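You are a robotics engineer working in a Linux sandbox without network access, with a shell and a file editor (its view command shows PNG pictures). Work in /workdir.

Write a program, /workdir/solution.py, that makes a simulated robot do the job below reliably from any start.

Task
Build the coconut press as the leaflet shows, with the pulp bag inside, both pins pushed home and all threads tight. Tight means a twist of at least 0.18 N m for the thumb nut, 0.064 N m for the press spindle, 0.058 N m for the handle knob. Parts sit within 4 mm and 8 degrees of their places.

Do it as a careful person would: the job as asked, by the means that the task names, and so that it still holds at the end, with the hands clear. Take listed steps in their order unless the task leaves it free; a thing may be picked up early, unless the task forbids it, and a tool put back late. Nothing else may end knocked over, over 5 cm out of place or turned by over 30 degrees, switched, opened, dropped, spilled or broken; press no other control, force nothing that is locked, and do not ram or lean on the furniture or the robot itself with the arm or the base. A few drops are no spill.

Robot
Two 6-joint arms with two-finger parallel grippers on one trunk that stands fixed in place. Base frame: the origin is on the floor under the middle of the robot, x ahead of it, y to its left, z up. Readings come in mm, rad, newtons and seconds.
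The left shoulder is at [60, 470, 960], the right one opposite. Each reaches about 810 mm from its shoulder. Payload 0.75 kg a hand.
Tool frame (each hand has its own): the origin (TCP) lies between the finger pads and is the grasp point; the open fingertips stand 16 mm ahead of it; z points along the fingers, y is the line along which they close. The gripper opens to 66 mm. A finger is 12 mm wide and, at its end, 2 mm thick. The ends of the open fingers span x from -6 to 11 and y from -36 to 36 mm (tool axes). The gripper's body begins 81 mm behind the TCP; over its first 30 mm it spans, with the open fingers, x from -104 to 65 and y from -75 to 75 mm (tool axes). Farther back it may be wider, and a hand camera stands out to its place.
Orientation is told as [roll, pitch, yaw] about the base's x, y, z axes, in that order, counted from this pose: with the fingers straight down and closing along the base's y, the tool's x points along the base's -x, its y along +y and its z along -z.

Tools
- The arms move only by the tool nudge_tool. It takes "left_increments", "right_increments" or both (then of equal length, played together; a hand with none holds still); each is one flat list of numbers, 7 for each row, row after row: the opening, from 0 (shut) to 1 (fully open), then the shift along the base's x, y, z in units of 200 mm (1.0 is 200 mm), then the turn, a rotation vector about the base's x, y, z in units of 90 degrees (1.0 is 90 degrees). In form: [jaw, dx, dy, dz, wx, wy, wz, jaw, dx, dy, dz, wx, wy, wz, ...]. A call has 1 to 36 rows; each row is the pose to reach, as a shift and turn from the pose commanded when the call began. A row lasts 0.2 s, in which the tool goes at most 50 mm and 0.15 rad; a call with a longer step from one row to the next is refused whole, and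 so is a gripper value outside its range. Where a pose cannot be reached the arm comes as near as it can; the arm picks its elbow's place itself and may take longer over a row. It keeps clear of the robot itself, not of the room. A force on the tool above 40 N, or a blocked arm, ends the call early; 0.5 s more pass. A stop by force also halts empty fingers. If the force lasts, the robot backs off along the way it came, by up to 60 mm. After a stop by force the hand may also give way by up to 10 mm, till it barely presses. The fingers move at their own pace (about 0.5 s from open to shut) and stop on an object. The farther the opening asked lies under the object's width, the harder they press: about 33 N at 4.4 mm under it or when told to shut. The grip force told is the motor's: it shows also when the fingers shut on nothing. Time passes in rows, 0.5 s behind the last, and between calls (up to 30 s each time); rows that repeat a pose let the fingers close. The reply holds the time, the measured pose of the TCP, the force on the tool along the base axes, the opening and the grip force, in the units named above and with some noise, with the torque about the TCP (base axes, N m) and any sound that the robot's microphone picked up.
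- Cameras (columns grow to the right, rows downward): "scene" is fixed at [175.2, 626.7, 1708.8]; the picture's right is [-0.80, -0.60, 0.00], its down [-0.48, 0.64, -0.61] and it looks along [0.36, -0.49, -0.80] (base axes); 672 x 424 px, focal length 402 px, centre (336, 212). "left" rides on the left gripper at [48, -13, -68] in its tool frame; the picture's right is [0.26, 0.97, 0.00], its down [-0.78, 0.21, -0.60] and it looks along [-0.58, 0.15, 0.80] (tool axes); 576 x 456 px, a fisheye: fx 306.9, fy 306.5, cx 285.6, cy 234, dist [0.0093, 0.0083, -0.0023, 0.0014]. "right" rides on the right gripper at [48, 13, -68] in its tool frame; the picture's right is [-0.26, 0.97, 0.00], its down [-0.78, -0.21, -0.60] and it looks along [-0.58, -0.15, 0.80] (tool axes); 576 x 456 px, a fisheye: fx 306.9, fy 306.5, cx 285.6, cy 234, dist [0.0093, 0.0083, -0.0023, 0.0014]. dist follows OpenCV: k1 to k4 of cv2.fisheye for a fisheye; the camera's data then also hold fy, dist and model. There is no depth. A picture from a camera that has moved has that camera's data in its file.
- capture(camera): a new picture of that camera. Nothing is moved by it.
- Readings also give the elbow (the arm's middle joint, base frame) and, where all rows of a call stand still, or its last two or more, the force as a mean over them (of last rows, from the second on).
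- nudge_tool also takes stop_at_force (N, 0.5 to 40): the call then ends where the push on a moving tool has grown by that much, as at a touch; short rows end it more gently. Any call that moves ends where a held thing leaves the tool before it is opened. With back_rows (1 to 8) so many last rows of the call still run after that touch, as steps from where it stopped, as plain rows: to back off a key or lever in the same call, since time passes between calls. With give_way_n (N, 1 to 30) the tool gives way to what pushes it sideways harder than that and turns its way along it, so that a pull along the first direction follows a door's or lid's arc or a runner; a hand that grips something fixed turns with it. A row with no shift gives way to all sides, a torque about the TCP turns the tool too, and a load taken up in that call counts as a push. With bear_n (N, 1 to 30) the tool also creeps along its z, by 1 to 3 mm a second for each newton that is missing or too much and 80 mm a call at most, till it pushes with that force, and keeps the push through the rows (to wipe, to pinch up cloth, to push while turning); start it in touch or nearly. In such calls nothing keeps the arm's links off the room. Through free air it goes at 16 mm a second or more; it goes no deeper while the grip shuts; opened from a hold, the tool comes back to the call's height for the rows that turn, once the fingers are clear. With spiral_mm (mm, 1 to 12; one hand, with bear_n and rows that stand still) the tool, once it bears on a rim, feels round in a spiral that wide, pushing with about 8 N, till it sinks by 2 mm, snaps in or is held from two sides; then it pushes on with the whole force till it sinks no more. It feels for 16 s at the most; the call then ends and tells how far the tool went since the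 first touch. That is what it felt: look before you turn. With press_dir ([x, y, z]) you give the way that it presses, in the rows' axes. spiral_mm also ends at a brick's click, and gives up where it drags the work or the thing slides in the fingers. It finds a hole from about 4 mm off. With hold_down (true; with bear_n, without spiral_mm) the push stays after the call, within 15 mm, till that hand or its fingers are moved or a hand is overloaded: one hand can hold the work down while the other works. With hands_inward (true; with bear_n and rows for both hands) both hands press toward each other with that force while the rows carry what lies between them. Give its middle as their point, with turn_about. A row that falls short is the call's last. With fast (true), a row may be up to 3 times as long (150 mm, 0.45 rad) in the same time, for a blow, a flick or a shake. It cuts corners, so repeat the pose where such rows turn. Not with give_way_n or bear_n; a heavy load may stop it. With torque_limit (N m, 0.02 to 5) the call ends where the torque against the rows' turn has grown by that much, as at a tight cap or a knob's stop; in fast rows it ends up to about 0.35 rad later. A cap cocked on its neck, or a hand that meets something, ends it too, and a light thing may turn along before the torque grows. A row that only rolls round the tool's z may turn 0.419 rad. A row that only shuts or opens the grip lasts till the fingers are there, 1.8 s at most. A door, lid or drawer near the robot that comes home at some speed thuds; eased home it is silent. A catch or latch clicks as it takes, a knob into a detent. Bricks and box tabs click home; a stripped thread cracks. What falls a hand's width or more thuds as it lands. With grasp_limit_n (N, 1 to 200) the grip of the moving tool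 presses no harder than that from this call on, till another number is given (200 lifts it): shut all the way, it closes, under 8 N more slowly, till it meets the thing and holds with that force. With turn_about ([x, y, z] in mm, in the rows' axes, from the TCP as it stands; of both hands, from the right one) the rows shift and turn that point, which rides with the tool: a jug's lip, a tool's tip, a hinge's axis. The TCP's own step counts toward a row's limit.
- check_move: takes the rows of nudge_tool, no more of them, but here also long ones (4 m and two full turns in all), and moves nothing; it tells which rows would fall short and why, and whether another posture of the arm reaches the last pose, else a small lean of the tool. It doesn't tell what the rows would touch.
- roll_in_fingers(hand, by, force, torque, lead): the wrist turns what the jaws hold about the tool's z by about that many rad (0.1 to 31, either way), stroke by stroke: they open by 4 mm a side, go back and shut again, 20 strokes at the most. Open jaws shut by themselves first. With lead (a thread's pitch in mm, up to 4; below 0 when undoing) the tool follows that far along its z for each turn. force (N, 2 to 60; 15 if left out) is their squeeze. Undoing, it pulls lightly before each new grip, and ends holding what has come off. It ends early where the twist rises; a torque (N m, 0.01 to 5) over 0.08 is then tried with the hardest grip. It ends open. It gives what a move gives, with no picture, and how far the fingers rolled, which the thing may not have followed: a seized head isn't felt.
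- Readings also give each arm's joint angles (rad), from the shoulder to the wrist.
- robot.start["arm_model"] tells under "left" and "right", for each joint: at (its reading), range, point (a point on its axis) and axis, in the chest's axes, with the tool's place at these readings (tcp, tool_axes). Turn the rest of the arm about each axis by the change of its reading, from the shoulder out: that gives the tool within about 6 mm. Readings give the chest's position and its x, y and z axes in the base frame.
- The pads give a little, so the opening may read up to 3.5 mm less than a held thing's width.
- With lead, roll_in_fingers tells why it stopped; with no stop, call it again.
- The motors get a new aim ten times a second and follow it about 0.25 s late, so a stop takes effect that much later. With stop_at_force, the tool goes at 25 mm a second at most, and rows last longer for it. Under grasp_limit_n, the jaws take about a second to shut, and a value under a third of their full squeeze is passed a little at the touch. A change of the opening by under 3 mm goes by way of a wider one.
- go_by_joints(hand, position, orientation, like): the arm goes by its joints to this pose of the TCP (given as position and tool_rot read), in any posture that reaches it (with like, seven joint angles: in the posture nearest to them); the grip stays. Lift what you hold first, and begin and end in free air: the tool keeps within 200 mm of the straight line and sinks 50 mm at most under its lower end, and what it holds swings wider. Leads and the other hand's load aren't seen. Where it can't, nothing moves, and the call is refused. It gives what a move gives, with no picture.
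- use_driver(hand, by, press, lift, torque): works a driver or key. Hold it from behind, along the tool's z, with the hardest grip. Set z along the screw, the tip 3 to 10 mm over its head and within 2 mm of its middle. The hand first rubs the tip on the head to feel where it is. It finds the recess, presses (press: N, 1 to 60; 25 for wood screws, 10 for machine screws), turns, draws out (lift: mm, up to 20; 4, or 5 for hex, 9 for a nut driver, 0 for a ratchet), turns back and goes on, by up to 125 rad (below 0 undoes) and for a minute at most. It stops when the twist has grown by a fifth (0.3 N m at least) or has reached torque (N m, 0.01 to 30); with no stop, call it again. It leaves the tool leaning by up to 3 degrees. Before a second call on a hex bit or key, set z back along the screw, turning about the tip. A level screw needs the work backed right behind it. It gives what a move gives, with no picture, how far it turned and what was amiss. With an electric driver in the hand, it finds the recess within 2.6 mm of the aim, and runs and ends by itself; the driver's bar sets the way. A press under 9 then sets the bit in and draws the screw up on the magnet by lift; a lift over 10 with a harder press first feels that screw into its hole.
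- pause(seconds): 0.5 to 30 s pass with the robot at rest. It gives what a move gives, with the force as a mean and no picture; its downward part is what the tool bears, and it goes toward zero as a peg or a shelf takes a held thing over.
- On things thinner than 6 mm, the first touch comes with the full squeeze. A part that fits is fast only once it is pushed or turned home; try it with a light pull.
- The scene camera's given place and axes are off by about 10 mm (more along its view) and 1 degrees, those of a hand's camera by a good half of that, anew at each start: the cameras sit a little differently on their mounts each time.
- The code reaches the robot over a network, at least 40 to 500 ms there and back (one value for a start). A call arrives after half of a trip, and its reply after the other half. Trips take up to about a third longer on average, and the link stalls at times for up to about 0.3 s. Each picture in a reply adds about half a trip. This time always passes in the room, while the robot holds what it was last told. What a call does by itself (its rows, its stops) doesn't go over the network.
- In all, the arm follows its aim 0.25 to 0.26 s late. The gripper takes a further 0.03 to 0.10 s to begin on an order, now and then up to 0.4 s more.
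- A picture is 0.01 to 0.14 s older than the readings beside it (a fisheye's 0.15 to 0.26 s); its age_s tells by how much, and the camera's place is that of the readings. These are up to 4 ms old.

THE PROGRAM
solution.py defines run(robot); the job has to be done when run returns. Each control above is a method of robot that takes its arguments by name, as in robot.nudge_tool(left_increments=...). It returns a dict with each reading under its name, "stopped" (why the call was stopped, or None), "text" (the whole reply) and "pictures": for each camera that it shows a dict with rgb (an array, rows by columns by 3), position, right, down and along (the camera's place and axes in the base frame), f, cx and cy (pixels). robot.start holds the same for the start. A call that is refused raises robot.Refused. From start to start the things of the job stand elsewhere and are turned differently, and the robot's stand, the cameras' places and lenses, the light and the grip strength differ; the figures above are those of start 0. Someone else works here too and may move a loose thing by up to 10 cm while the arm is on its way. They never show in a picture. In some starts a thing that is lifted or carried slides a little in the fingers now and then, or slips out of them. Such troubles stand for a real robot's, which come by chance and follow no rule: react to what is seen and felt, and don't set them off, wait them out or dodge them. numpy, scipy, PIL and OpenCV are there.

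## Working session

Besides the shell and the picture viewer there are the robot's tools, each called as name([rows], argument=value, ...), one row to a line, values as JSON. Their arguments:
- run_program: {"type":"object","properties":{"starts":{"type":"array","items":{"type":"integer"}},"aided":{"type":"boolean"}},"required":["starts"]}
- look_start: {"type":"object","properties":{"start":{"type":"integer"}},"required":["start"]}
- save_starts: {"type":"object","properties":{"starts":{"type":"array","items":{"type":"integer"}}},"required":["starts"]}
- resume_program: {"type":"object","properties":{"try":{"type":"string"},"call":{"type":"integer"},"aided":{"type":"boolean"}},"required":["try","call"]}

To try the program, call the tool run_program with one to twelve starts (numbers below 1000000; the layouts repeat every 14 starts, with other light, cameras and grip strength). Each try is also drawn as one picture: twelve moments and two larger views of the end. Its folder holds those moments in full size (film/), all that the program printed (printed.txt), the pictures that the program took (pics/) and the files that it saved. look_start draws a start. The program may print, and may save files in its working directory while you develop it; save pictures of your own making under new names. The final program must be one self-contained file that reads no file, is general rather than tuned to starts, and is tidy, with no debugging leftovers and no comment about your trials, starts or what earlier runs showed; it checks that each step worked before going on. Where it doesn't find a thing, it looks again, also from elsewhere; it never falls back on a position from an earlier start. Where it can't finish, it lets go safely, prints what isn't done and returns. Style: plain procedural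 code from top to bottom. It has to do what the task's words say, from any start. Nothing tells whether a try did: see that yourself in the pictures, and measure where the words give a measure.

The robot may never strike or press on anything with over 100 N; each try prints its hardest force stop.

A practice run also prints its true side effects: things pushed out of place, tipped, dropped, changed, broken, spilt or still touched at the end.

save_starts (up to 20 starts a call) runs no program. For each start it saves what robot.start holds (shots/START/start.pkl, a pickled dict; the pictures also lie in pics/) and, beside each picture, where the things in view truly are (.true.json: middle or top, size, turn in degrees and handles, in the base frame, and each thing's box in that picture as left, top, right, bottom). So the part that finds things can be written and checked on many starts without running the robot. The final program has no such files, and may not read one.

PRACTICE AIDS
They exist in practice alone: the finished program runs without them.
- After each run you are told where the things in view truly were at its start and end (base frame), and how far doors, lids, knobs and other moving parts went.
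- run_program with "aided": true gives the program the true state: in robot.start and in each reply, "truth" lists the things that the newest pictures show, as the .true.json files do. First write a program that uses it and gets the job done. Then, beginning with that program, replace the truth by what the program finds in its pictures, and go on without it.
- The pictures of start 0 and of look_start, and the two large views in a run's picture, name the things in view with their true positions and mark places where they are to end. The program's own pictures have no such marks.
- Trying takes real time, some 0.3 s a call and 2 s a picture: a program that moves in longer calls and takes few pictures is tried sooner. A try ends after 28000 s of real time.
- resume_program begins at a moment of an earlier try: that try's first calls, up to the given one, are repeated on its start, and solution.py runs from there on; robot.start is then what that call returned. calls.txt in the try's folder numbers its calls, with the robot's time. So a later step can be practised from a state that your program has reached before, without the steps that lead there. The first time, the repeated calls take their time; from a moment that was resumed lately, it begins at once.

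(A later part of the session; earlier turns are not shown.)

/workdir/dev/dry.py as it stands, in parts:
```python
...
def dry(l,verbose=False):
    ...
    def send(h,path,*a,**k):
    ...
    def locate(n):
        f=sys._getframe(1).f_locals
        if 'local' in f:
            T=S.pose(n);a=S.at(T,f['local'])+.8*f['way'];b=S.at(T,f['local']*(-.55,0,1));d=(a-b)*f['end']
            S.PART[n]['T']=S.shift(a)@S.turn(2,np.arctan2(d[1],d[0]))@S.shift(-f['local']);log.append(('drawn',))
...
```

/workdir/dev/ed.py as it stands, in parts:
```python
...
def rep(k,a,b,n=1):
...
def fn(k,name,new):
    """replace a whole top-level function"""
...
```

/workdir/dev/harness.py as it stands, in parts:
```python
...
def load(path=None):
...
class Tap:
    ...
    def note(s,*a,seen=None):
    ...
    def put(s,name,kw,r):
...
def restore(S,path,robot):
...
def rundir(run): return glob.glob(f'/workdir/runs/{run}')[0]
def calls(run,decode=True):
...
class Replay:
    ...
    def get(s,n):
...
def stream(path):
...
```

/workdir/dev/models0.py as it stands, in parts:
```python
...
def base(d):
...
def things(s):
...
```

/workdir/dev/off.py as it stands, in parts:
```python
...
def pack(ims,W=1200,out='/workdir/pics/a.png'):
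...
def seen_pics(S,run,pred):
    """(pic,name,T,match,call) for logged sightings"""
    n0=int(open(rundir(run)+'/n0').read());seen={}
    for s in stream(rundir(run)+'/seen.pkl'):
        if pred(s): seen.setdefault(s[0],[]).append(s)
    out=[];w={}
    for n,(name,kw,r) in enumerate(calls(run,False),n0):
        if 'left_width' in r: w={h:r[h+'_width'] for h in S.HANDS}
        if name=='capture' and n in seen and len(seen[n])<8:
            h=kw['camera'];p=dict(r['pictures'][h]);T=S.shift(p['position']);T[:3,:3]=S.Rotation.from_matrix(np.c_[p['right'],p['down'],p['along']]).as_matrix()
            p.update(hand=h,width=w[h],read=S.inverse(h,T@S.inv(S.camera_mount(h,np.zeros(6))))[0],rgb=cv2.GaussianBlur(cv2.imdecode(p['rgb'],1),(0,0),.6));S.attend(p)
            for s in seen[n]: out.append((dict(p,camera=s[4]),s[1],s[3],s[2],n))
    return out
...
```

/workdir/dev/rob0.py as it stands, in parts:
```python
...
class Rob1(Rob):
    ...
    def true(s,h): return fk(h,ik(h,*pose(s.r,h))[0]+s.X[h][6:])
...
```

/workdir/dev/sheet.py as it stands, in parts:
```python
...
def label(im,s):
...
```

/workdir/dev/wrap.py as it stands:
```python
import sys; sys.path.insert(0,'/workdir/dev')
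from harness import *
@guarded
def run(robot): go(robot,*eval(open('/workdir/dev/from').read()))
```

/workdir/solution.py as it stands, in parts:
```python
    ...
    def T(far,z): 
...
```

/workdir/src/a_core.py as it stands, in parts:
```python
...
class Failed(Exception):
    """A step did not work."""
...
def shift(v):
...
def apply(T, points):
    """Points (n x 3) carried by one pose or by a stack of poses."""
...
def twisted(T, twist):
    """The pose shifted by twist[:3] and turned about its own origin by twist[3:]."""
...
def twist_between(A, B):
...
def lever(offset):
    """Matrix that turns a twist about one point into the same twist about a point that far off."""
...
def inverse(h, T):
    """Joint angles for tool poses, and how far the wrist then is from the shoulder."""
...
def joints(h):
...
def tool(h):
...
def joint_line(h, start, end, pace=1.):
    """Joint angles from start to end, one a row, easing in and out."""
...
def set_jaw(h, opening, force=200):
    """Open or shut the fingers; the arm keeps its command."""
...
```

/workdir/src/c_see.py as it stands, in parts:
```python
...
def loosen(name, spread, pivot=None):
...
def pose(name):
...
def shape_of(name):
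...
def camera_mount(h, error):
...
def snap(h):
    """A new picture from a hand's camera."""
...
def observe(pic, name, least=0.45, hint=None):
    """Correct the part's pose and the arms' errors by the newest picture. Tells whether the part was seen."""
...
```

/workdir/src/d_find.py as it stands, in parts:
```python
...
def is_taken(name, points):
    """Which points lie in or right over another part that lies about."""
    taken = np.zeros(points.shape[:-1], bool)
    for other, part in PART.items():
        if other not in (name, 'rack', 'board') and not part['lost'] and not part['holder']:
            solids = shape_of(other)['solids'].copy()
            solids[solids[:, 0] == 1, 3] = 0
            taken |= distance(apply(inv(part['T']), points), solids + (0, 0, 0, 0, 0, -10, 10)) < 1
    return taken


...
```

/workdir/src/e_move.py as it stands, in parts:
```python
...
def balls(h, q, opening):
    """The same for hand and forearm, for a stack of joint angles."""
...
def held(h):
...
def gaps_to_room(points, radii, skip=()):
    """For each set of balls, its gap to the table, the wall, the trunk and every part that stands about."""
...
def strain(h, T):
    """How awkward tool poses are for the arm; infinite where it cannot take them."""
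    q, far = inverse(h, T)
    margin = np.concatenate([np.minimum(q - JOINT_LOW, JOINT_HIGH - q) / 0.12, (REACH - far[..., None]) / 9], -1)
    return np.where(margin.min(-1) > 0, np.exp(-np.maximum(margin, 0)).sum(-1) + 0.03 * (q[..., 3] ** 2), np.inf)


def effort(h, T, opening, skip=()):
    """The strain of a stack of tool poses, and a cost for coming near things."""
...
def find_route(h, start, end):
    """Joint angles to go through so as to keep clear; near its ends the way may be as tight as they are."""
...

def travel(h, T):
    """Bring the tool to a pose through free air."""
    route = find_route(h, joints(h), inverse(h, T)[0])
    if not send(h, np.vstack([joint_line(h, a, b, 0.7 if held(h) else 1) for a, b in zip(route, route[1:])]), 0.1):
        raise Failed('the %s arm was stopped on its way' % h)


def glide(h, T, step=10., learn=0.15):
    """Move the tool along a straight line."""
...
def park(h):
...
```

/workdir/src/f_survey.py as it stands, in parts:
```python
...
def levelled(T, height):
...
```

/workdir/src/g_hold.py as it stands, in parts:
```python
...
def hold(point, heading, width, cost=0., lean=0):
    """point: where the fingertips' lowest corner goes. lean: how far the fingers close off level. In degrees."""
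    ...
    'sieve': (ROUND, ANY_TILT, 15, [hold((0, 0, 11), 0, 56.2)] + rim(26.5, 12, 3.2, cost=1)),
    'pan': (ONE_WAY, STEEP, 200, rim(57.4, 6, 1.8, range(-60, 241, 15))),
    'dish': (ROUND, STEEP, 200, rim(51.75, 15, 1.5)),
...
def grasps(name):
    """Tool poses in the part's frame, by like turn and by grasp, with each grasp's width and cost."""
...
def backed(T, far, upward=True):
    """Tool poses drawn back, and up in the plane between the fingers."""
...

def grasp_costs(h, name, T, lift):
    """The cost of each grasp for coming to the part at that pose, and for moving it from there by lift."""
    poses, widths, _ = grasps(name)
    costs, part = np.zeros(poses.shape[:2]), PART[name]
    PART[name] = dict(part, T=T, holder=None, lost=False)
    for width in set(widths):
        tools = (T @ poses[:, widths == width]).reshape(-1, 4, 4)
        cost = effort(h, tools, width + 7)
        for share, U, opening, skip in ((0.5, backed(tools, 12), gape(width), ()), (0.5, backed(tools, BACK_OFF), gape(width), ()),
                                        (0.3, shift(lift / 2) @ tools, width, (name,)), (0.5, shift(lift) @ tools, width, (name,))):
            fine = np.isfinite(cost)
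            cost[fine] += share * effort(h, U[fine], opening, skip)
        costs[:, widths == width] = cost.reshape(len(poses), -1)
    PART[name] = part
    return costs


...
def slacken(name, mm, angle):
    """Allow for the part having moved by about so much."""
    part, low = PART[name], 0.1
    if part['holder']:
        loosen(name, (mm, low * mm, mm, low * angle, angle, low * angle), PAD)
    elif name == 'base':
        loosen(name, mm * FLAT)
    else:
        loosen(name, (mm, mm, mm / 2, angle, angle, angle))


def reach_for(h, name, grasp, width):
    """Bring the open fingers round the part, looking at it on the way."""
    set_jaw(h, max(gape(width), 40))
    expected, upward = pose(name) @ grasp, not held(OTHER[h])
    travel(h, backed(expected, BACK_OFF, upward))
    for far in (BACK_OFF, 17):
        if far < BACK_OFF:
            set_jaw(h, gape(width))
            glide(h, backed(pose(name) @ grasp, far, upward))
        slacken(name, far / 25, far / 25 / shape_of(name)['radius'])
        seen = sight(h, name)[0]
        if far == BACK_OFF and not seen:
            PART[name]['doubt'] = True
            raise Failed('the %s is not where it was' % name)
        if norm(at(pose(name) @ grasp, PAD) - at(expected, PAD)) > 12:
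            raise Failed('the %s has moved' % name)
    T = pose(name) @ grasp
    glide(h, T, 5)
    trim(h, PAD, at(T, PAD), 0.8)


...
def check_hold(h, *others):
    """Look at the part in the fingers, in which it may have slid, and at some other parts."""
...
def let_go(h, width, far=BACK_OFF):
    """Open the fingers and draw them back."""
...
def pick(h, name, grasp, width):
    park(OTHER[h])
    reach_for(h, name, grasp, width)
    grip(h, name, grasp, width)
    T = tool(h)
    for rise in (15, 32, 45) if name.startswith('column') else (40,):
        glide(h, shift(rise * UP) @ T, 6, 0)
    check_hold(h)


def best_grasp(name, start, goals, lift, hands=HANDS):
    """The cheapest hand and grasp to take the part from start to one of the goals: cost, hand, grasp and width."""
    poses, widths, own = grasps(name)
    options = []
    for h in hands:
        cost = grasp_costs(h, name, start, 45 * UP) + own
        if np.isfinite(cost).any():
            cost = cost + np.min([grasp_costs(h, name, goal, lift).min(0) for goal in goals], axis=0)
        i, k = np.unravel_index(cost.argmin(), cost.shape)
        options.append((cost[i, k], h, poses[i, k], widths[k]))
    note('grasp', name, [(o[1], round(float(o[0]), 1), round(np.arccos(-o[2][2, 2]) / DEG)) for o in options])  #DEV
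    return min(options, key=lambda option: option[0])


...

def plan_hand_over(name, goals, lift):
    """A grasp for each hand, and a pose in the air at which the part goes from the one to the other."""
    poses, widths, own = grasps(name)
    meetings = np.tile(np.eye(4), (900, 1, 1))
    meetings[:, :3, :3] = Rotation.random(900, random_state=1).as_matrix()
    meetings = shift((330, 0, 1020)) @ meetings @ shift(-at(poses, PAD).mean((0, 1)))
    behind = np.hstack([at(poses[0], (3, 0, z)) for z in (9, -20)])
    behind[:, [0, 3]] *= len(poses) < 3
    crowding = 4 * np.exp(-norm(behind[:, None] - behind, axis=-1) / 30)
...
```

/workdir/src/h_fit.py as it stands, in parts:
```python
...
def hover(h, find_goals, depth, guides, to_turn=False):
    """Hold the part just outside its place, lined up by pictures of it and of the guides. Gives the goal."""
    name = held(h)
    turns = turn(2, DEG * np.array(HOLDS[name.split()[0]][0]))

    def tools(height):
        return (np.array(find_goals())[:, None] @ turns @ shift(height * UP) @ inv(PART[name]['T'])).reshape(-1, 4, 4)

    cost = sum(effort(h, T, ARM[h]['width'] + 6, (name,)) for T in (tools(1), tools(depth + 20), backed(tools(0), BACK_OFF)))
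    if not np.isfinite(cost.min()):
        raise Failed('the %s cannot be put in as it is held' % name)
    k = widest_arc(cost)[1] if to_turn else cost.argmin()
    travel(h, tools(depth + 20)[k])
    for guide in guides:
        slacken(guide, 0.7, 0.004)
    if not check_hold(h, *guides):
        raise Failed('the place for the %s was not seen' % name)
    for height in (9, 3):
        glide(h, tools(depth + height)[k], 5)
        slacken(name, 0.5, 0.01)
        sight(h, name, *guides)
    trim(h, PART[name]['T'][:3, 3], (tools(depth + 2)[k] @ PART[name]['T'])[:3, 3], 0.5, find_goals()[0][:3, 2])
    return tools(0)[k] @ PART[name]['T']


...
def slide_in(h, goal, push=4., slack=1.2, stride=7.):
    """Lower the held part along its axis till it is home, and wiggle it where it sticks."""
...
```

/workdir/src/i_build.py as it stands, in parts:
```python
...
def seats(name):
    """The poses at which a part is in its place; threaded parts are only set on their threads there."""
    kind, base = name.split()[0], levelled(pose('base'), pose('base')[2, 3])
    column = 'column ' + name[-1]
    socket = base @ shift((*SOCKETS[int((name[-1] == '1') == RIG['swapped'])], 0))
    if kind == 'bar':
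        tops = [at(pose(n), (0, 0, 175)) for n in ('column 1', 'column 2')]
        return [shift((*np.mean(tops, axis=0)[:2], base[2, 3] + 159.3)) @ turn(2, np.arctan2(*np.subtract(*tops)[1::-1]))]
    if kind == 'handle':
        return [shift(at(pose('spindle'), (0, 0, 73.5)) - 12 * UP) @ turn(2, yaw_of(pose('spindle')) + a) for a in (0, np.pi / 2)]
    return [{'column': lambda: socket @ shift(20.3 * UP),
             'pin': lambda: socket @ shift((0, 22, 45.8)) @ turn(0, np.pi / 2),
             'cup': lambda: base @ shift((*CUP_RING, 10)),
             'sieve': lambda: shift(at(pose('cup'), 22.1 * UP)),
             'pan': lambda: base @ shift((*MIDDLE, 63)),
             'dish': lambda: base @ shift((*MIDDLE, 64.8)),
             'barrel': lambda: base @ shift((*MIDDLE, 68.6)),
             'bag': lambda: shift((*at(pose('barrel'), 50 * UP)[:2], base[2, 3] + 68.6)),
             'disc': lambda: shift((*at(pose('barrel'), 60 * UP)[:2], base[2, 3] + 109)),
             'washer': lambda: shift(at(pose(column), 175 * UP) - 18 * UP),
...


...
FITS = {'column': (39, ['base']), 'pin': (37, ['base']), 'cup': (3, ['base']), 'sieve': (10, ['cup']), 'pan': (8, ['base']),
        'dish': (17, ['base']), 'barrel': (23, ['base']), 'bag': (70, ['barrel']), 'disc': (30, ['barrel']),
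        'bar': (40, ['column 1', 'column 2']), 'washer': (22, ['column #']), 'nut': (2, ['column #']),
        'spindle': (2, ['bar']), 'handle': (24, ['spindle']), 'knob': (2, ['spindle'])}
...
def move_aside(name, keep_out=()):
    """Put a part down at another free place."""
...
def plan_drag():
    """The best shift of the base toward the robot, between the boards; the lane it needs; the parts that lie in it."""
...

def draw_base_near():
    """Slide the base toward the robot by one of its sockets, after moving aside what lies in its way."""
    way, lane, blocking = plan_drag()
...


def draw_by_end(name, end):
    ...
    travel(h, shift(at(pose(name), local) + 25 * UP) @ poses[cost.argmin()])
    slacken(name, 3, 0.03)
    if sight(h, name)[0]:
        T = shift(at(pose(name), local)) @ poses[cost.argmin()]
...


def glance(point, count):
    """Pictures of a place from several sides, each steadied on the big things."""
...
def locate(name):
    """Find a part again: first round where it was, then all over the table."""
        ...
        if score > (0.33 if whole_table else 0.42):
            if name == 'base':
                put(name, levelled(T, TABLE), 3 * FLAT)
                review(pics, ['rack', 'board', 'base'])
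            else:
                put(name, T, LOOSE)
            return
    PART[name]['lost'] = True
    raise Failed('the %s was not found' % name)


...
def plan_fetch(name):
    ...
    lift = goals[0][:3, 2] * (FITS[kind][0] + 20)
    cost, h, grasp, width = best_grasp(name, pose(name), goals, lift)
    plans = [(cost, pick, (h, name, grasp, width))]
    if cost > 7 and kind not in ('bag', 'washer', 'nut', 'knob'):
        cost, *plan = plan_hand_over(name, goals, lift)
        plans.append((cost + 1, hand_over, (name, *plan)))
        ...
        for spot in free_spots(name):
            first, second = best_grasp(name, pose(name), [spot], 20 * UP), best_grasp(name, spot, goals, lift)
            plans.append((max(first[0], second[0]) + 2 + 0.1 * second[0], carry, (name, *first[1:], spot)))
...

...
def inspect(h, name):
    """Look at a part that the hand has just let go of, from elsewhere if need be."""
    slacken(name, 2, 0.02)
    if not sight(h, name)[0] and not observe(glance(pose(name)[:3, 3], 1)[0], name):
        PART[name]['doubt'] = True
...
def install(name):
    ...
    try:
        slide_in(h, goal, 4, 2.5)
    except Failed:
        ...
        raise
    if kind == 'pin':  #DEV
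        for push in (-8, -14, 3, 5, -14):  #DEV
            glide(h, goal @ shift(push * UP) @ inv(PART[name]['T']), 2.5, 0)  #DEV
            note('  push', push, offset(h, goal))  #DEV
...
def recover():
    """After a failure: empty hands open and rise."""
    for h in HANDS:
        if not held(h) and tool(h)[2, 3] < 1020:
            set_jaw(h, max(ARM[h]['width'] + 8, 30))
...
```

```bash
cd /workdir/dev; cp wrap.py ../solution.py
cat > e.py <<'E'
from ed import *
fn('e','travel','''def travel(h, T):
    """Bring the tool to a pose through free air. Friction in a stretched arm can pass for a force, so it tries twice."""
    for _ in range(2):
        route = find_route(h, joints(h), inverse(h, T)[0])
        if send(h, np.vstack([joint_line(h, a, b, 0.7 if held(h) else 1) for a, b in zip(route, route[1:])]), 0.1):
            return
    raise Failed('the %s arm was stopped on its way' % h)''')
fn('e','glide','''def glide(h, T, step=10., touching=False):
    """Move the tool along a straight line; where it is meant to touch something, a stop is no failure."""
    for _ in range(3):
        start = tool(h)
        twist = twist_between(start, T)
        count = int(max(norm(twist[:3]), 150 * norm(twist[3:])) / step) + 2
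        poses = np.array([twisted(start, twist * share) for share in np.r_[np.arange(1, count) / (count - 0.7), 1]])
        if send(h, inverse(h, poses)[0], 0 if touching else 0.15) or touching or norm((T - tool(h))[:3, 3]) < 4:
            return
    raise Failed('the %s arm was stopped' % h)''')
rep('e','(REACH - far[..., None]) / 9]','(REACH - far[..., None]) / 14]')
fn('e','effort','''def effort(h, T, opening, skip=(), overlap=2.):
    """The strain of a stack of tool poses, and a cost for coming near things."""
    cost = strain(h, T)
    fine = np.isfinite(cost)
    if fine.any():
        gaps = gaps_to_room(*balls(h, inverse(h, T[fine])[0], opening), skip)
        nearness = (np.exp(-np.maximum(gaps, 0) / 4) + 3 * np.maximum(-gaps, 0)).sum(0)
        cost[fine] += np.where(gaps.min(0) > -overlap, nearness, np.inf)
    return cost


def blindness(h, T, name):
    """A cost for tool poses from which little of a part falls in the free part of the picture."""
    X = apply(inv(T @ camera_mount(h, np.zeros(6))) @ pose(name), shape_of(name)['edges'][::7, :3])
    across, down = np.abs(np.arctan2(X[..., 0], X[..., 2])), np.arctan2(X[..., 1], X[..., 2])
    return 5 * np.exp(-8 * np.mean((across < 0.9) & (down > -0.72) & (down < 0.35 * across - 0.1), axis=-1))''')
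rep('g','''        costs[:, widths == width] = cost.reshape(len(poses), -1)
''','''        if watch:
            cost[fine] += blindness(h, shift(0.8 * lift) @ tools[fine], watch)
        costs[:, widths == width] = cost.reshape(len(poses), -1)
''')
rep('g','def grasp_costs(h, name, T, lift):','def grasp_costs(h, name, T, lift, watch=None):')
rep('g','def best_grasp(name, start, goals, lift, hands=HANDS):','def best_grasp(name, start, goals, lift, watch=None):')
rep('g','''    for h in hands:
        cost = grasp''','''    for h in HANDS:
        cost = grasp''')
rep('g','name, goal, lift).min(0)','name, goal, lift, watch).min(0)',2)
rep('g','def plan_hand_over(name, goals, lift):','def plan_hand_over(name, goals, lift, watch):')
rep('i','''    cost, h, grasp, width = best_grasp(name, pose(name), goals, lift)
    plans''','''    watch = 'base' if FITS[kind][1] == ['base'] else None
    cost, h, grasp, width = best_grasp(name, pose(name), goals, lift, watch)
    plans''')
rep('i','plan_hand_over(name, goals, lift)','plan_hand_over(name, goals, lift, watch)')
rep('i','best_grasp(name, spot, goals, lift)','best_grasp(name, spot, goals, lift, watch)')
rep('g',"rim(57.4, 6, 1.8, range(-60, 241, 15))","rim(57.4, 8, 1.8, range(-45, 226, 15))")
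rep('g','''    elif name == 'base':
        loosen(name, mm * FLAT)
''','''    elif name == 'base':
        root = np.zeros((len(FILTER['cov']), 6))
        for other in [part] + [other for other in PART.values() if other['built']]:
            root[other['slot']] = lever((other['T'] - part['T'])[:3, 3]) * mm * FLAT
        FILTER['cov'] += root @ root.T
''')
fn('g','sight','''def spot(pic, name, *steps):
    """Look for a part in a picture, allowing step by step for its having moved by about so many mm."""
    for mm in steps:
        before = FILTER['cov'].copy()
        slacken(name, mm)
        if observe(pic, name, 0.55 if name == 'base' else 0.45):
            return True
        FILTER['cov'] = before
    return False


def sight(h):
    """A picture, steadied on the big things."""
    pic = snap(h)
    for name in ('fingers', 'rack', 'board'):
        observe(pic, name, 0.55)
    pic['base'] = spot(pic, 'base', 0.7, 4)
    return pic''')
fn('g','slacken','''def slacken(name, mm):
    """Allow for the part having moved by about so much; the base takes along what is built on it."""
    part, angle = PART[name], min(mm / shape_of(name)['radius'], mm / 40)
    if part['holder']:
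        loosen(name, mm * np.array([1, 0.1, 1, 0.007, 0.03, 0.007]), PAD)
    elif name == 'base':
        root = np.zeros((len(FILTER['cov']), 6))
        for other in [part] + [other for other in PART.values() if other['built']]:
            root[other['slot']] = lever((other['T'] - part['T'])[:3, 3]) * mm * FLAT
        FILTER['cov'] += root @ root.T
    else:
        loosen(name, (mm, mm, mm / 2, angle, angle, angle))''')
rep('g','''        slacken(name, far / 25, far / 25 / shape_of(name)['radius'])
        seen = sight(h, name)[0]
        if far == BACK_OFF and not seen:''','''        if not spot(sight(h), name, far / 25, far / 10) and far == BACK_OFF:''')
fn('g','check_hold','''def check_hold(h):
    """Look at the part in the fingers, in which it may have slid. Gives the picture."""
    name, pic = held(h), sight(h)
    if ARM[h]['width'] < PART[name]['width'] - 4 or not spot(pic, name, 1.5, 4):
        put(name, pose(name), LOOSE)
        PART[name]['lost'] = True
        raise Failed('the %s slipped out of the fingers' % name)
    return pic''')
rep('g','@ T, 6, 0)','@ T, 6, True)')
rep('h','''    cost = sum(effort(h, T, ARM[h]['width'] + 6, (name,)) for T in (tools(1), tools(depth + 20), backed(tools(0), BACK_OFF)))
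''','''    cost = sum(effort(h, T, ARM[h]['width'] + 6, (name,), 7) for T in (tools(1), tools(depth + 20), backed(tools(0), 20)))
    cost += blindness(h, tools(depth + 10), 'base') * (guides == ['base'])
''')
rep('h','''    for guide in guides:
        slacken(guide, 0.7, 0.004)
    if not check_hold(h, *guides):
        raise Failed('the place for the %s was not seen' % name)
    for height in (9, 3):
        glide(h, tools(depth + height)[k], 5)
        slacken(name, 0.5, 0.01)
        sight(h, name, *guides)
''','''    pic = check_hold(h)
    seen = [spot(pic, guide, 1, 3) for guide in guides if guide != 'base']
    if guides and not any(seen) and not pic['base']:
        PART['base']['doubt'] = True
        raise Failed('the place for the %s was not seen' % name)
    for height in (9, 3):
        glide(h, tools(depth + height)[k], 5)
        pic = sight(h)
        for each in [name] + [guide for guide in guides if guide != 'base']:
            spot(pic, each, 0.5)
''')
rep('h',"2.5, 0)","2.5, True)")
rep('i',"22.1 * UP","20 * UP")
s=open('/workdir/src/i_build.py').read()
s=re.sub(r'\bspot\b','place',s);s=re.sub(r"    if kind == 'pin':  #DEV\n(.*#DEV\n){3}","",s).replace(", 5, 0)",", 5, True)")
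open('/workdir/src/i_build.py','w').write(s)
rep('i','''    slacken(name, 2, 0.02)
    if not sight(h, name)[0] and not observe(glance(pose(name)[:3, 3], 1)[0], name):''','''    if not spot(sight(h), name, 1.5, 4) and not spot(glance(pose(name)[:3, 3], 1)[0], name, 2, 4):''')
rep('i','''    slacken(name, 3, 0.03)
    if sight(h, name)[0]:''','''    if spot(sight(h), name, 2, 5):''')
rep('i','slide_in(h, goal, 4, 2.5)','slide_in(h, goal, 3, 2.5)')
fn('i','draw_base_near','''def drag_socket(socket, way):
    """Take one socket of the base in the fingers and pull it; the soft arm must be urged well beyond the goal."""
    turns, tilts, force, _ = HOLDS['base']
    HOLDS['base'] = turns, tilts, force, [hold((*socket, 32), heading, 30) for heading in (0, 90, 180, 270)]
    cost, h, grasp, width = best_grasp('base', pose('base'), [shift(way) @ pose('base')], UP)
    if not np.isfinite(cost):
        return False
    park(OTHER[h])
    reach_for(h, 'base', grasp, width, 2)
    set_jaw(h, 0)
    goal = tool(h)[:3, 3] + way
    for urge in (12, 18, 23, 28, 33):
        left = goal - tool(h)[:3, 3]
        note('  drag', left)  #DEV
        if left @ way > 5 * norm(way) and ARM[h]['width'] > width - 6:
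            glide(h, shift(left * (1 + urge / norm(left))) @ tool(h), 6, True)
    let_go(h, width + 8)
    locate('base')
    return True


def draw_base_near():
    """Walk the base toward the robot by its sockets, after moving aside what lies in its way."""
    way, lane, blocking = plan_drag()
    for name in blocking:
        move_aside(name, [('base', T) for T in lane])
    sockets = np.c_[SOCKETS, (0, 0)]
    goals = apply(pose('base'), sockets) + way
    for _ in range(4):
        ways = goals - apply(pose('base'), sockets)
        if ways[:, 0].mean() > -14:
            return
        for k in np.argsort(ways[:, 0] + 0.3 * goals[:, 0]):
            if drag_socket(SOCKETS[k], ways[k] * min(1, (55 + abs(ways[k, 0] - ways[1 - k, 0])) / norm(ways[k]))):
                break''')
rep('g','def reach_for(h, name, grasp, width):','def reach_for(h, name, grasp, width, tolerance=1.):')
rep('g','at(T, PAD), 0.8)','at(T, PAD), tolerance)')
# the socket is chosen by cost, not by rewriting the table
rep('i','''    turns, tilts, force, _ = HOLDS['base']
    HOLDS['base'] = turns, tilts, force, [hold((*socket, 32), heading, 30) for heading in (0, 90, 180, 270)]
    cost, h, grasp, width = best_grasp('base', pose('base'), [shift(way) @ pose('base')], UP)
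    if not np.isfinite(cost):
        return False
''','''    poses, widths, own = grasps('base')
    own[np.abs(at(poses[0], PAD)[:, 0] - socket[0]) > 50] = np.inf
    costs = np.array([own + grasp_costs(h, 'base', pose('base'), way)[0] for h in HANDS])
    if not np.isfinite(costs.min()):
        return False
    h, grasp, width = HANDS[costs.min(1).argmin()], poses[0, costs.min(0).argmin()], widths[0]
''')
rep('i','''            if name == 'base':
                put(name, levelled(T, TABLE), 3 * FLAT)
''','''            if name == 'base':
                change = levelled(T, TABLE) @ inv(pose(name))
                for part in [PART[name]] + [part for part in PART.values() if part['built']]:
                    part.update(T=change @ part['T'], doubt=False)
                slacken(name, 3)
''')
rep('i',"    PART[name]['lost'] = True\n    raise Failed('the %s was not found'","    PART[name]['lost'] = name != 'base'\n    raise Failed('the %s was not found'")
rep('d',"and not part['holder']:","and not part['holder'] and not (name == 'base' and part['built']):")
s=open('dry.py').read()
s=s.replace("        if 'local' in f:","        if 'socket' in f: S.PART[n]['T']=S.shift(f['way'])@S.pose(n)\n        if 'local' in f:");open('dry.py','w').write(s)
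E
python e.py; bash D
```

```text
0 [506   7]['bag', 'washer 2', 'knob'] colu1:h6 pin1:p7 cup:h8 DDbar:p6 nut1:c9p6 12
1 [428   3]['cup', 'bag', 'nut 1', 'knob'] colu1:h5 DDDDbar:p13 16
2 [427   7]['bag'] colu2:h4 wash2:c7p5 nut2:p7 11
3 [432  13]['nut 2'] colu2:h5 pin2:h5 bar:p6 10
4 [441 -17][] (spindle)pin1:p2 pin2:h8 12
5 [368   3]['cup', 'nut 1'] nut2:p10 13
6 [389 -39]['washer 1', 'spindle'] 13
7 [426   3]['sieve'] colu1:h6 wash1:p7 10
8 [444  -4]['sieve', 'nut 1'] pin1:h5 Dbar:p9 spin:p6 !handle<fetch:226> 22
9 [443   9]['nut 1', 'knob'] colu1:h6 bar:p8 11
10 [429  11]['sieve', 'bag', 'nut 1'] colu1:h6 DDbar:p10 14
11 [513  14][] colu1:h10 cup:p6 !pan<move_aside:55> Dbar:h11 wash1:p7 11
12 [373 -35]['disc'] spin:p9 12
13 [468 -53][] cup:c4p2 bar:p9 wash1:p6 14
```

run_program(starts=[5,2,6,10])

```text
start 5: the program ran to its end; ended at 1456 s after 692 calls; force stops 0; side effects: pr bag is still touched; picture: runs/020_start5/film.png
truly, at the start (base frame, mm): press base middle [461.0, 28.0, 775.0], turned -91.0 degrees; square column middle [526.0, -292.0, 839.0], turned -90.0 degrees; locking pin middle [351.0, -262.0, 766.0], turned -90.0 degrees; thick washer middle [488.0, -262.0, 753.0], turned -33.0 degrees; square column middle [526.0, -362.0, 839.0], turned -90.0 degrees; locking pin middle [351.0, -318.0, 766.0], turned -90.0 degrees; thick washer middle [490.0, -317.0, 753.0], turned 41.0 degrees; milk cup middle [288.0, 76.0, 756.0], turned -21.0 degrees; little sieve middle [395.0, 482.0, 752.0], turned 21.0 degrees; spouted pan middle [526.0, 415.0, 759.0], turned -170.0 degrees; drain dish middle [554.0, 244.0, 763.0], turned -90.0 degrees; perforated barrel middle [428.0, 238.0, 785.0], turned -90.0 degrees; pulp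 bag middle [372.0, -162.0, 777.0], turned -35.0 degrees; pressure disc middle [349.0, 347.0, 770.0], turned -81.0 degrees; cross bar middle [570.0, -315.0, 766.0], turned 90.0 degrees; turning handle middle [682.0, -279.0, 746.0], turned -51.0 degrees
truly, at the end (base frame, mm): press base middle [383.0, 6.0, 775.0], turned -87.0 degrees; square column middle [411.0, 102.0, 849.0], turned 93.0 degrees; locking pin middle [401.0, 102.0, 786.0], turned -85.0 degrees; thick washer middle [488.0, -263.0, 753.0], turned -33.0 degrees; square column middle [421.0, -87.0, 849.0], turned -87.0 degrees; locking pin middle [411.0, -87.0, 786.0], turned -87.0 degrees; milk cup middle [320.0, 2.0, 767.0], turned -19.0 degrees; little sieve middle [318.0, 1.0, 783.0], turned 111.0 degrees; spouted pan middle [402.0, 9.0, 813.0], turned -89.0 degrees; drain dish middle [417.0, 11.0, 821.0], turned -16.0 degrees; perforated barrel middle [415.0, 9.0, 847.0], turned -55.0 degrees; pulp bag middle [415.0, 9.0, 922.0], turned -87.0 degrees; pressure disc middle [349.0, 347.0, 770.0], turned -81.0 degrees; cross bar middle [570.0, -316.0, 766.0], turned 91.0 degrees; turning handle middle [682.0, -279.0, 746.0], turned -51.0 degrees; thumb nut middle [465.0, -164.0, 757.0], turned -119.0 degrees
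Failed: the bag does not go in @ run:4 go:93 persist:1822 persist:1818 install:1790 slide_in:1497

start 2: the program ran to its end; ended at 1360 s after 694 calls; force stops 3, the hardest at 40 N; side effects: pr bag is still touched; picture: runs/020_start2/film.png
truly, at the start (base frame, mm): press base middle [514.0, 15.0, 775.0], turned -88.0 degrees; square column middle [576.0, -292.0, 839.0], turned -90.0 degrees; locking pin middle [401.0, -262.0, 766.0], turned -90.0 degrees; thick washer middle [398.0, -417.0, 743.0], turned -69.0 degrees; square column middle [576.0, -362.0, 839.0], turned -90.0 degrees; locking pin middle [401.0, -318.0, 766.0], turned -90.0 degrees; milk cup middle [329.0, 419.0, 761.0], turned -155.0 degrees; little sieve middle [331.0, 216.0, 758.0], turned 79.0 degrees; spouted pan middle [568.0, 454.0, 757.0], turned 162.0 degrees; drain dish middle [614.0, 264.0, 763.0], turned -154.0 degrees; perforated barrel middle [445.0, 214.0, 785.0], turned 123.0 degrees; pulp bag middle [340.0, -14.0, 767.0], turned -152.0 degrees; pressure disc middle [431.0, 388.0, 770.0], turned -91.0 degrees; cross bar middle [446.0, -425.0, 753.0], turned -176.0 degrees; turning handle middle [466.0, -264.0, 762.0], turned 82.0 degrees; thumb nut middle [690.0, -286.0, 747.0], turned 54.0 degrees
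truly, at the end (base frame, mm): press base middle [439.0, 1.0, 775.0], turned -91.0 degrees; square column middle [475.0, 96.0, 849.0], turned -92.0 degrees; locking pin middle [465.0, 96.0, 786.0], turned -91.0 degrees; square column middle [470.0, -94.0, 849.0], turned -91.0 degrees; locking pin middle [461.0, -94.0, 786.0], turned -90.0 degrees; thick washer middle [470.0, -281.0, 753.0], turned 84.0 degrees; milk cup middle [376.0, 2.0, 767.0], turned 38.0 degrees; little sieve middle [373.0, 2.0, 783.0], turned -88.0 degrees; spouted pan middle [458.0, 3.0, 813.0], turned -92.0 degrees; drain dish middle [474.0, 3.0, 821.0], turned -170.0 degrees; perforated barrel middle [474.0, 2.0, 847.0], turned 167.0 degrees; pulp bag middle [476.0, 2.0, 917.0], turned 24.0 degrees; pressure disc middle [431.0, 388.0, 770.0], turned -91.0 degrees; turning handle middle [465.0, -267.0, 762.0], turned 83.0 degrees; handle knob middle [311.0, -331.0, 748.0], turned -59.0 degrees; fittings board middle [505.0, -265.0, 756.0], turned -89.0 degrees
Failed: the bag does not go in @ run:4 go:93 persist:1822 persist:1818 install:1790 slide_in:1497

start 6: the program ran to its end; ended at 1072 s after 478 calls; force stops 0; side effects: pr pan is still touched; picture: runs/020_start6/film.png
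truly, at the start (base frame, mm): press base middle [484.0, -22.0, 775.0], turned -3.0 degrees; square column middle [526.0, -342.0, 839.0], turned -90.0 degrees; locking pin middle [351.0, -312.0, 766.0], turned -90.0 degrees; thick washer middle [264.0, -345.0, 743.0], turned -70.0 degrees; square column middle [526.0, -412.0, 839.0], turned -90.0 degrees; locking pin middle [351.0, -368.0, 766.0], turned -90.0 degrees; thick washer middle [315.0, 26.0, 743.0], turned 141.0 degrees; milk cup middle [458.0, 446.0, 756.0], turned -69.0 degrees; little sieve middle [300.0, 110.0, 757.0], turned -171.0 degrees; spouted pan middle [534.0, 340.0, 759.0], turned -90.0 degrees; drain dish middle [554.0, 194.0, 763.0], turned -90.0 degrees; perforated barrel middle [428.0, 188.0, 785.0], turned -90.0 degrees; pulp bag middle [448.0, -198.0, 777.0], turned -130.0 degrees; pressure disc middle [285.0, 317.0, 768.0], turned -8.0 degrees; cross bar middle [659.0, -367.0, 761.0], turned -171.0 degrees; turning handle middle [337.0, -484.0, 753.0], turned -82.0 degrees
truly, at the end (base frame, mm): press base middle [458.0, -25.0, 775.0], turned 4.0 degrees; square column middle [551.0, 14.0, 849.0], turned 4.0 degrees; locking pin middle [551.0, 4.0, 786.0], turned 3.0 degrees; thick washer middle [264.0, -345.0, 743.0], turned -70.0 degrees; square column middle [360.0, 2.0, 849.0], turned -176.0 degrees; locking pin middle [361.0, -8.0, 786.0], turned 3.0 degrees; thick washer middle [315.0, 26.0, 743.0], turned 141.0 degrees; milk cup middle [462.0, -88.0, 767.0], turned 144.0 degrees; little sieve middle [463.0, -89.0, 783.0], turned 176.0 degrees; spouted pan middle [455.0, -4.0, 822.0], turned 4.0 degrees; drain dish middle [554.0, 194.0, 763.0], turned -90.0 degrees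; perforated barrel middle [428.0, 188.0, 785.0], turned -90.0 degrees; pulp bag middle [446.0, -200.0, 777.0], turned -129.0 degrees; pressure disc middle [285.0, 317.0, 768.0], turned -8.0 degrees; cross bar middle [659.0, -367.0, 761.0], turned -171.0 degrees; turning handle middle [337.0, -487.0, 753.0], turned -82.0 degrees
Failed: the pan does not go in @ run:4 go:93 persist:1822 persist:1818 install:1790 slide_in:1497

start 10: the program ran to its end; ended at 337 s after 172 calls; force stops 0; side effects: none; picture: runs/020_start10/film.png
truly, at the start (base frame, mm): press base middle [516.0, 14.0, 775.0], turned -92.0 degrees; square column middle [576.0, -292.0, 839.0], turned -90.0 degrees; locking pin middle [401.0, -262.0, 766.0], turned -90.0 degrees; thick washer middle [444.0, -327.0, 753.0], turned 120.0 degrees; square column middle [576.0, -362.0, 839.0], turned -90.0 degrees; locking pin middle [401.0, -318.0, 766.0], turned -90.0 degrees; thick washer middle [465.0, -180.0, 753.0], turned 62.0 degrees; milk cup middle [384.0, 306.0, 766.0], turned -90.0 degrees; little sieve middle [352.0, 100.0, 752.0], turned 178.0 degrees; spouted pan middle [587.0, 463.0, 758.0], turned 30.0 degrees; drain dish middle [604.0, 244.0, 763.0], turned -90.0 degrees; perforated barrel middle [478.0, 238.0, 785.0], turned -90.0 degrees; pulp bag middle [347.0, -124.0, 777.0], turned -100.0 degrees; pressure disc middle [386.0, 414.0, 770.0], turned -71.0 degrees; cross bar middle [721.0, -179.0, 754.0], turned 125.0 degrees; turning handle middle [520.0, -469.0, 746.0], turned -175.0 degrees
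truly, at the end (base frame, mm): press base middle [516.0, 14.0, 775.0], turned -92.0 degrees; square column middle [576.0, -292.0, 839.0], turned -90.0 degrees; locking pin middle [401.0, -262.0, 766.0], turned -90.0 degrees; thick washer middle [444.0, -327.0, 753.0], turned 120.0 degrees; square column middle [576.0, -362.0, 839.0], turned -90.0 degrees; locking pin middle [401.0, -318.0, 766.0], turned -90.0 degrees; thick washer middle [465.0, -180.0, 753.0], turned 61.0 degrees; milk cup middle [384.0, 306.0, 766.0], turned -90.0 degrees; little sieve middle [432.0, 221.0, 762.0], turned 9.0 degrees; spouted pan middle [587.0, 463.0, 758.0], turned 30.0 degrees; drain dish middle [617.0, 246.0, 763.0], turned -94.0 degrees; perforated barrel middle [518.0, 262.0, 785.0], turned -83.0 degrees; pulp bag middle [383.0, -164.0, 777.0], turned 2.0 degrees; pressure disc middle [386.0, 414.0, 770.0], turned -71.0 degrees; turning handle middle [520.0, -469.0, 746.0], turned -175.0 degrees; thumb nut middle [343.0, 154.0, 747.0], turned -117.0 degrees
Failed: the handle cannot be moved aside @ run:4 go:88 persist:1822 persist:1818 draw_base_near:1645 move_aside:1597
```

```bash
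cd /workdir/dev; ./R 020 1200
```

```text
== 020_start10
<86 STOCK {'dish': 43, 'barrel': 31, 'handle': 41}> <86 clear sieve> <113 clear bag> <125 TEXT stopped in row 27 (right hand): the held thing left the tool; the commanded pose > <125 STOPPED stopped in row 27 (right hand): the held thing left the tool; the commanded po> <128 FAILED the bag slipped out of the fingers> <130 clear nut 2> <166 FAILED the handle cannot be moved aside> <168 FAILED the handle cannot be moved aside> <170 FAILED the handle cannot be moved aside> <172 FAILED the handle cannot be moved aside>
== 020_start2
<87 STOCK {'washer 1': 31, 'washer 2': 31}> <87 clear bag> <137 LOCATE base False 0.58 [480.3 16.1 740.9] 1.00> <166 LOCATE base False 0.65 [438.8 0. 740.6] 1.00> column1@208 column2@260 ~pin1@299(0.3,2.6,0) ~~<334 TEXT stopped in row 6 (right hand): the force on the tool passed its limit at 40 N (th> <334 STOPPED stopped in row 6 (right hand): the force on the tool passed its limit at 40 N > ~<337 TEXT stopped in row 15 (right hand): the force on the tool passed its limit at 40 N (t> <337 STOPPED stopped in row 15 (right hand): the force on the tool passed its limit at 40 N> ~<340 FAILED the pin 2 does not go in> <362 TEXT stopped in row 7 (right hand): the force on the tool passed its limit at 40 N (th> <362 STOPPED stopped in row 7 (right hand): the force on the tool passed its limit at 40 N > ~pin2@370(1.0,3.0,0) cup@401(1.7,3.3,2) sieve@434(2.1,-2.5,0) pan@468 dish@501(0.4,2.5,1) barrel@539(0.5,2.4,2) ~~~~<583 FAILED the bag does not go in> ~~~~<609 FAILED the bag does not go in> ~~~~<642 FAILED the bag does not go in> ~~~~<667 FAILED the bag does not go in> ~~~~<694 FAILED the bag does not go in>
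== 020_start5
<86 STOCK {'cup': 41, 'spindle': 36}> <86 clear cup> <108 clear nut 2> <157 LOCATE base False 0.59 [425.9 9. 740.9] 1.00> <184 LOCATE base False 0.52 [376.4 1.4 741.1] 1.00> column1@218 column2@255(0.3,-1.6,0) pin1@287(0.8,1.8,0) ~pin2@320(0.8,2.2,0) cup@344(2.0,3.9,0) sieve@374(1.1,-2.5,0) pan@404 ~~~~<442 FAILED the dish does not go in> ~~~~<462 FAILED the dish does not go in> ~~~~<484 FAILED the dish does not go in> ~~~~dish@511(1.6,2.2,1) barrel@542(0.8,3.3,1) ~~~~<581 FAILED the bag does not go in> ~~~~<612 FAILED the bag does not go in> ~~~~<641 FAILED the bag does not go in> ~~~~<666 FAILED the bag does not go in> ~~~~<692 FAILED the bag does not go in>
== 020_start6
<86 STOCK {'cup': 44}> <113 LOCATE base False 0.64 [455.2 -21.5 741.2] 1.00> column1@148 ~column2@181(1.7,-1.0,0) pin1@212 ~~~~pin2@250 <254 FAILED the cup is not where it was> <263 LOCATE cup False 0.50 [512.8 492.6 744. ] 1.00> cup@311(2.0,3.8,1) sieve@337(1.7,-2.2,0) ~~~~<377 FAILED the pan does not go in> ~~~~<403 FAILED the pan does not go in> ~~~~<429 FAILED the pan does not go in> ~~~~<452 FAILED the pan does not go in> ~~~~<478 FAILED the pan does not go in>
```

```bash
cd /workdir/dev; cat > v.py <<'E'
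"""v.py run:calls ... [z=zoom] [r=row]: pictures of those calls with the fitted edges"""
from off import *
o=dict(a.split('=') for a in sys.argv[1:] if '=' in a);z=float(o.get('z',0));ims=[]
for a in [a for a in sys.argv[1:] if ':' in a]:
  run,want=a.split(':');run=run.replace('_','_start')+'*'*('_' not in run);want=list(map(int,want.split(',')));n0=int(open(rundir(run)+'/n0').read())
  seen=[s for s in stream(rundir(run)+'/seen.pkl') if s[1] not in('fingers','rack','board')];last=None
  for n,(name,kw,r) in enumerate(calls(run,False),n0):
    if name=='capture': last=n,r['pictures'][kw['camera']]['rgb']
    if n in want:
        im=cv2.imdecode(last[1],1);k=z or .69;im=cv2.resize(im,None,fx=k,fy=k,interpolation=cv2.INTER_CUBIC if k>1 else cv2.INTER_AREA)
        for j,s in enumerate({s[1]:s for s in seen if s[0]==last[0]}.values()):
            for u in s[5][:9999*int(o.get('e',1))]: cv2.circle(im,tuple(np.int32(((u+.5)*k-.5)*8)),5,[(255,0,255),(0,90,255),(255,255,0),(255,0,0)][j%4],-1,cv2.LINE_AA,3)
        if z: im=cv2.getRectSubPix(im,(int(o.get('w',400)),int(o.get('h',330))),(float(o.get('c',286))*k,float(o.get('r',215))*k))
        ims.append(label(im,last[0]))
    if n>max(want): break
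pack(ims)
E
sed -i 's#runs/$1\*/#runs/${1/_/_start}/#' L
./L 020_5 548 583 "slide|wigg|grip|saw (bag|barrel)"|cut -c1-80; ./L 020_5 418 442 "slide|wigg|grip|saw (dish|base)"|cut -c1-80|head -16; python v.py 020_5:344,425,511,565 020_6:365 020_10:125,128,166 020_2:299
```

```text
549 saw bag 0.63 chi 0 [-0. 0. -0.1] [0. -0.1 -0.]
551 grip bag 15.00 16 [-0.2 -0. 0.5]
553 saw bag 0.58 chi 1 [0.1 -0.2 1.2] [-0.1 0. -0.]
555 saw bag 0.54 chi 1 [-0.2 -0.2 -0.2] [0.7 -0.3 -0.]
555 saw barrel 0.81 chi 3 [1. -1.3 0.3] [0.4 0.5 -0.1]
557 saw bag 0.59 chi 0 [0.1 0.2 -0.1] [0.3 -0.3 -0.]
557 saw barrel 0.85 chi 0 [0.1 0.2 0.2] [0.1 -0. 0.]
559 saw bag 0.60 chi 0 [0. 0.1 0.] [0.2 -0.1 -0.]
559 saw barrel 0.79 chi 0 [0.1 -0.1 0.4] [0. -0.1 -0.]
565 slide [-0.2 -0.6 62.9] 65.98
566 slide [0.7 -1.1 54.] 55.89
567 slide [0.5 -1.2 41.7] 47.01
568 slide [-0. 0.1 33.7] 34.70
569 slide [-0.2 -0.7 23.] 26.75
570 slide [0. -0.5 14.] 15.99
571 slide [0. -0.1 6.] 6.97
572 slide [-1.4 2.7 5.3] -1.05
573 wiggled [0.5 0.6 5.2]
574 slide [-0.9 2.7 4.6] -1.84
575 wiggled [-0.2 1.4 5.2]
576 slide [-0.7 1.9 4.2] -1.76
577 wiggled [-1. 1. 4.2]
578 slide [-1.4 2.7 4.] -2.76
579 wiggled [-1. 2.1 4.]
580 slide [-0.9 1.8 4.1] -2.98
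583 saw bag 0.61 chi 0 [0.7 1.3 -0.2] [1.3 -0.8 -0.]
583 saw barrel 0.36 chi 1 [0.2 0.5 -0.1] [-0.4 0.1 0.]
583 saw barrel 0.54 chi 0 [-0.2 -0.3 0.] [-1.4 0.1 -0.]
419 saw base 0.81 chi 0 [-0.1 -0.5 -0.] [0. -0. 0.2]
419 saw dish 0.76 chi 0 [0. 0.1 -0.4] [-0.1 0.1 0.]
421 saw base 0.79 chi 0 [-0. 0.1 -0.] [0. -0. 0.1]
421 saw dish 0.81 chi 0 [-0. 0.1 -0.] [-0. -0.1 -0.]
423 saw base 0.75 chi 0 [0. 0.2 -0.] [0. -0. 0.]
423 saw dish 0.74 chi 0 [-0. 0. -0.] [-0. -0.1 -0.]
431 slide [0.4 -0.1 10.2] 11.29
432 slide [0. -0.1 2.9] 3.20
433 slide [-0.2 -1.2 2.7] -3
434 wiggled [-0.5 -0.6 2.7]
435 slide [-0.6 -1. 2.8] -3
436 wiggled [-0.7 -1.6 3.1]
437 slide [-0.9 -1.8 3.] -3
438 wiggled [-1.4 -0.9 2.8]
439 slide [-1.8 -1.2 2.8] -3
440 wiggled [-1.3 -2. 2.8]
```

View /workdir/pics/a.png

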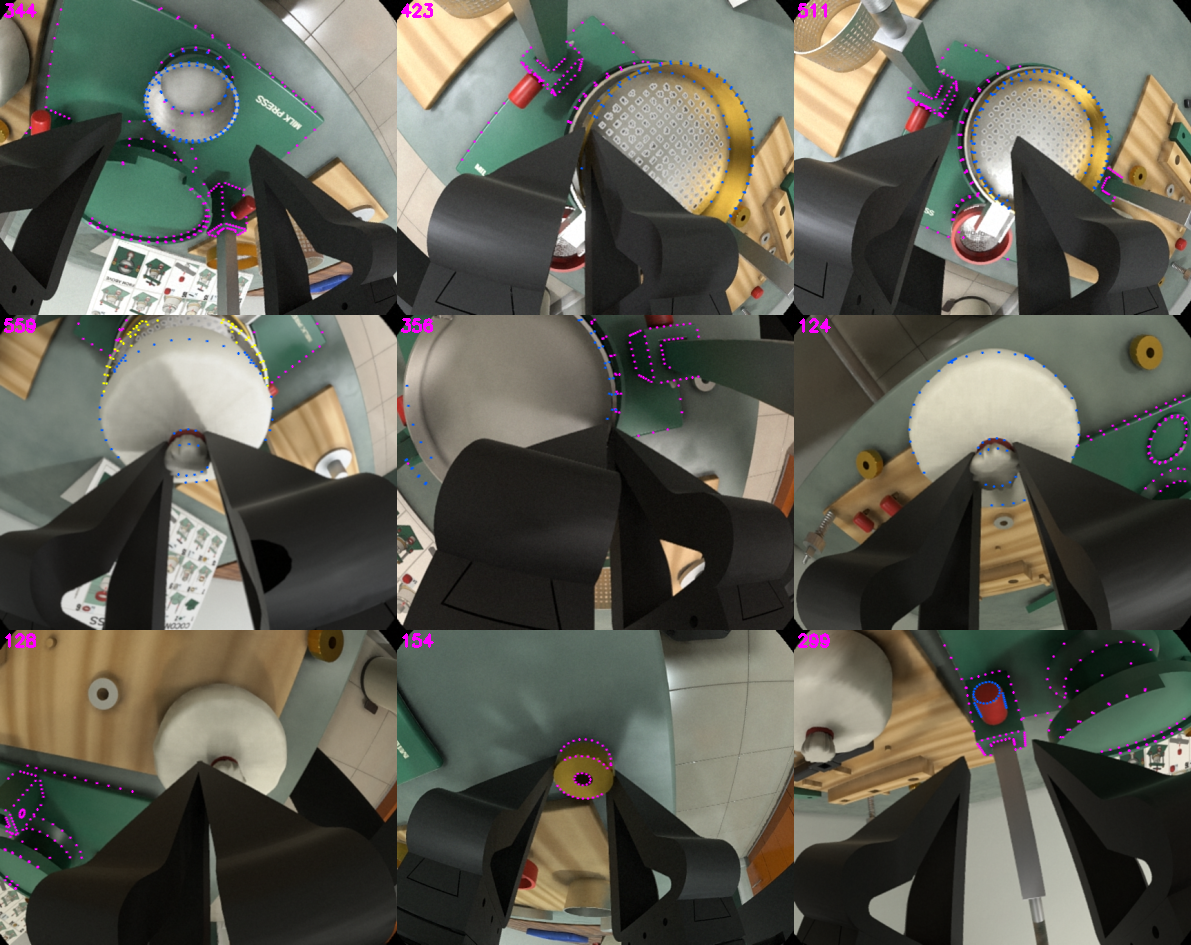

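```bash
cd /workdir/dev; ./L 020_6 338 372 "slide|wigg|grip|saw pan"|cut -c1-80|head -12; ./L 020_2 326 338 "slide|wigg"|cut -c1-80; python - <<'E'
import json,glob
d=json.load(open(glob.glob('/workdir/shots/5/pics/*scene*.true.json')[0]));d=d if isinstance(d,list) else d['things']
print({t['name'].split()[-1]:t['size'] for t in d})
E
cat > c.py <<'E'
from off import *
S=load();restore(S,rundir('020_start10')+'/ck/86.pkl',None)
for n in ('barrel','handle','dish'): print(n,S.pose(n)[:3,3])
E
python c.py; grep -E "^86 .*search (barrel|handle|dish)" ../runs/020_start10/log.txt | cut -c1-200; python v.py 020_6:340,342,350 020_10:40,42,48
```

```text
341 saw pan 0.88 chi 1 [-0. 1.7 -0.1] [1.6 -0.9 0.]
344 saw pan 0.98 chi 0 [-0.2 -0. 0.2] [-0. 0.2 -0.]
348 grip pan 2.20 1.80 [-0. 0. 0.8]
350 saw pan 0.59 chi 0 [-0.9 0.6 -0.7] [1.1 1.2 -0.2]
352 saw pan 0.53 chi 0 [-0.1 0. 0.7] [-0.4 0.1 0.]
354 saw pan 0.52 chi 0 [0. 0.2 0.3] [-0. -0. 0.1]
356 saw pan 0.54 chi 0 [-0.1 0.1 0.2] [-0.1 0.1 0.]
367 slide [1. -1.6 7.5] 3.45
368 slide [1.5 -1.8 7.4] 0.53
369 wiggled [0.7 -1.5 7.4]
370 slide [0.8 -1.7 7.4] 0.37
371 wiggled [0.5 -1.5 7.2]
326 slide [0.4 1.1 14.5] 12.56
327 slide [-0.8 1. 8.] 7.53
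328 slide [-1.3 1.3 3.8] 1.04
329 slide [-2.1 1.4 3.7] -3
330 wiggled [-2.4 1.2 3.7]
331 slide [-1.9 0.9 3.5] -3
332 wiggled [-1.1 1.3 3.5]
333 slide [-1.6 1.8 3.4] -3
335 wiggled [-2.6 0.2 3.5]
336 slide [-2.8 1.1 3.2] -3
338 wiggled [-3.1 0.1 2.9]
{'base': [224.0, 198.0, 71.0], 'column': [14.0, 14.0, 179.0], 'pin': [16.0, 16.0, 61.0], 'washer': [21.0, 22.0, 6.0], 'cup': [53.0, 54.0, 32.0], 'sieve': [56.0, 56.0, 25.0], 'pan': [116.0, 144.0, 18.0], 'dish': [105.0, 105.0, 26.0], 'barrel': [93.0, 94.0, 70.0], 'bag': [79.0, 79.0, 55.0], 'disc': [82.0, 84.0, 40.0], 'bar': [222.0, 30.0, 18.0], 'handle': [120.0, 24.0, 12.0]}
barrel [477.2 237.4 748.5]
handle [ 570.8 -110.8  740. ]
dish [601.1 247.9 748.5]
86 158 search dish [(0.44, 601, 247, 748), (0.24, 603, 238, 752), (0.3, 598, 248, 748), (0.29, 606, 251, 748), (0.3, 611, 245, 743)]
86 158 search barrel [(0.31, 477, 237, 748), (0.18, 357, -116, 742), (0.17, 362, 415, 748), (0.12, 694, 410, 739), (0.02, 327, -129, 736)]
86 158 search handle [(0.32, 554, -107, 739), (0.28, 526, -109, 735), (0.42, 570, -110, 740), (0.24, 500, -107, 735), (0.33, 480, -109, 737)]
```

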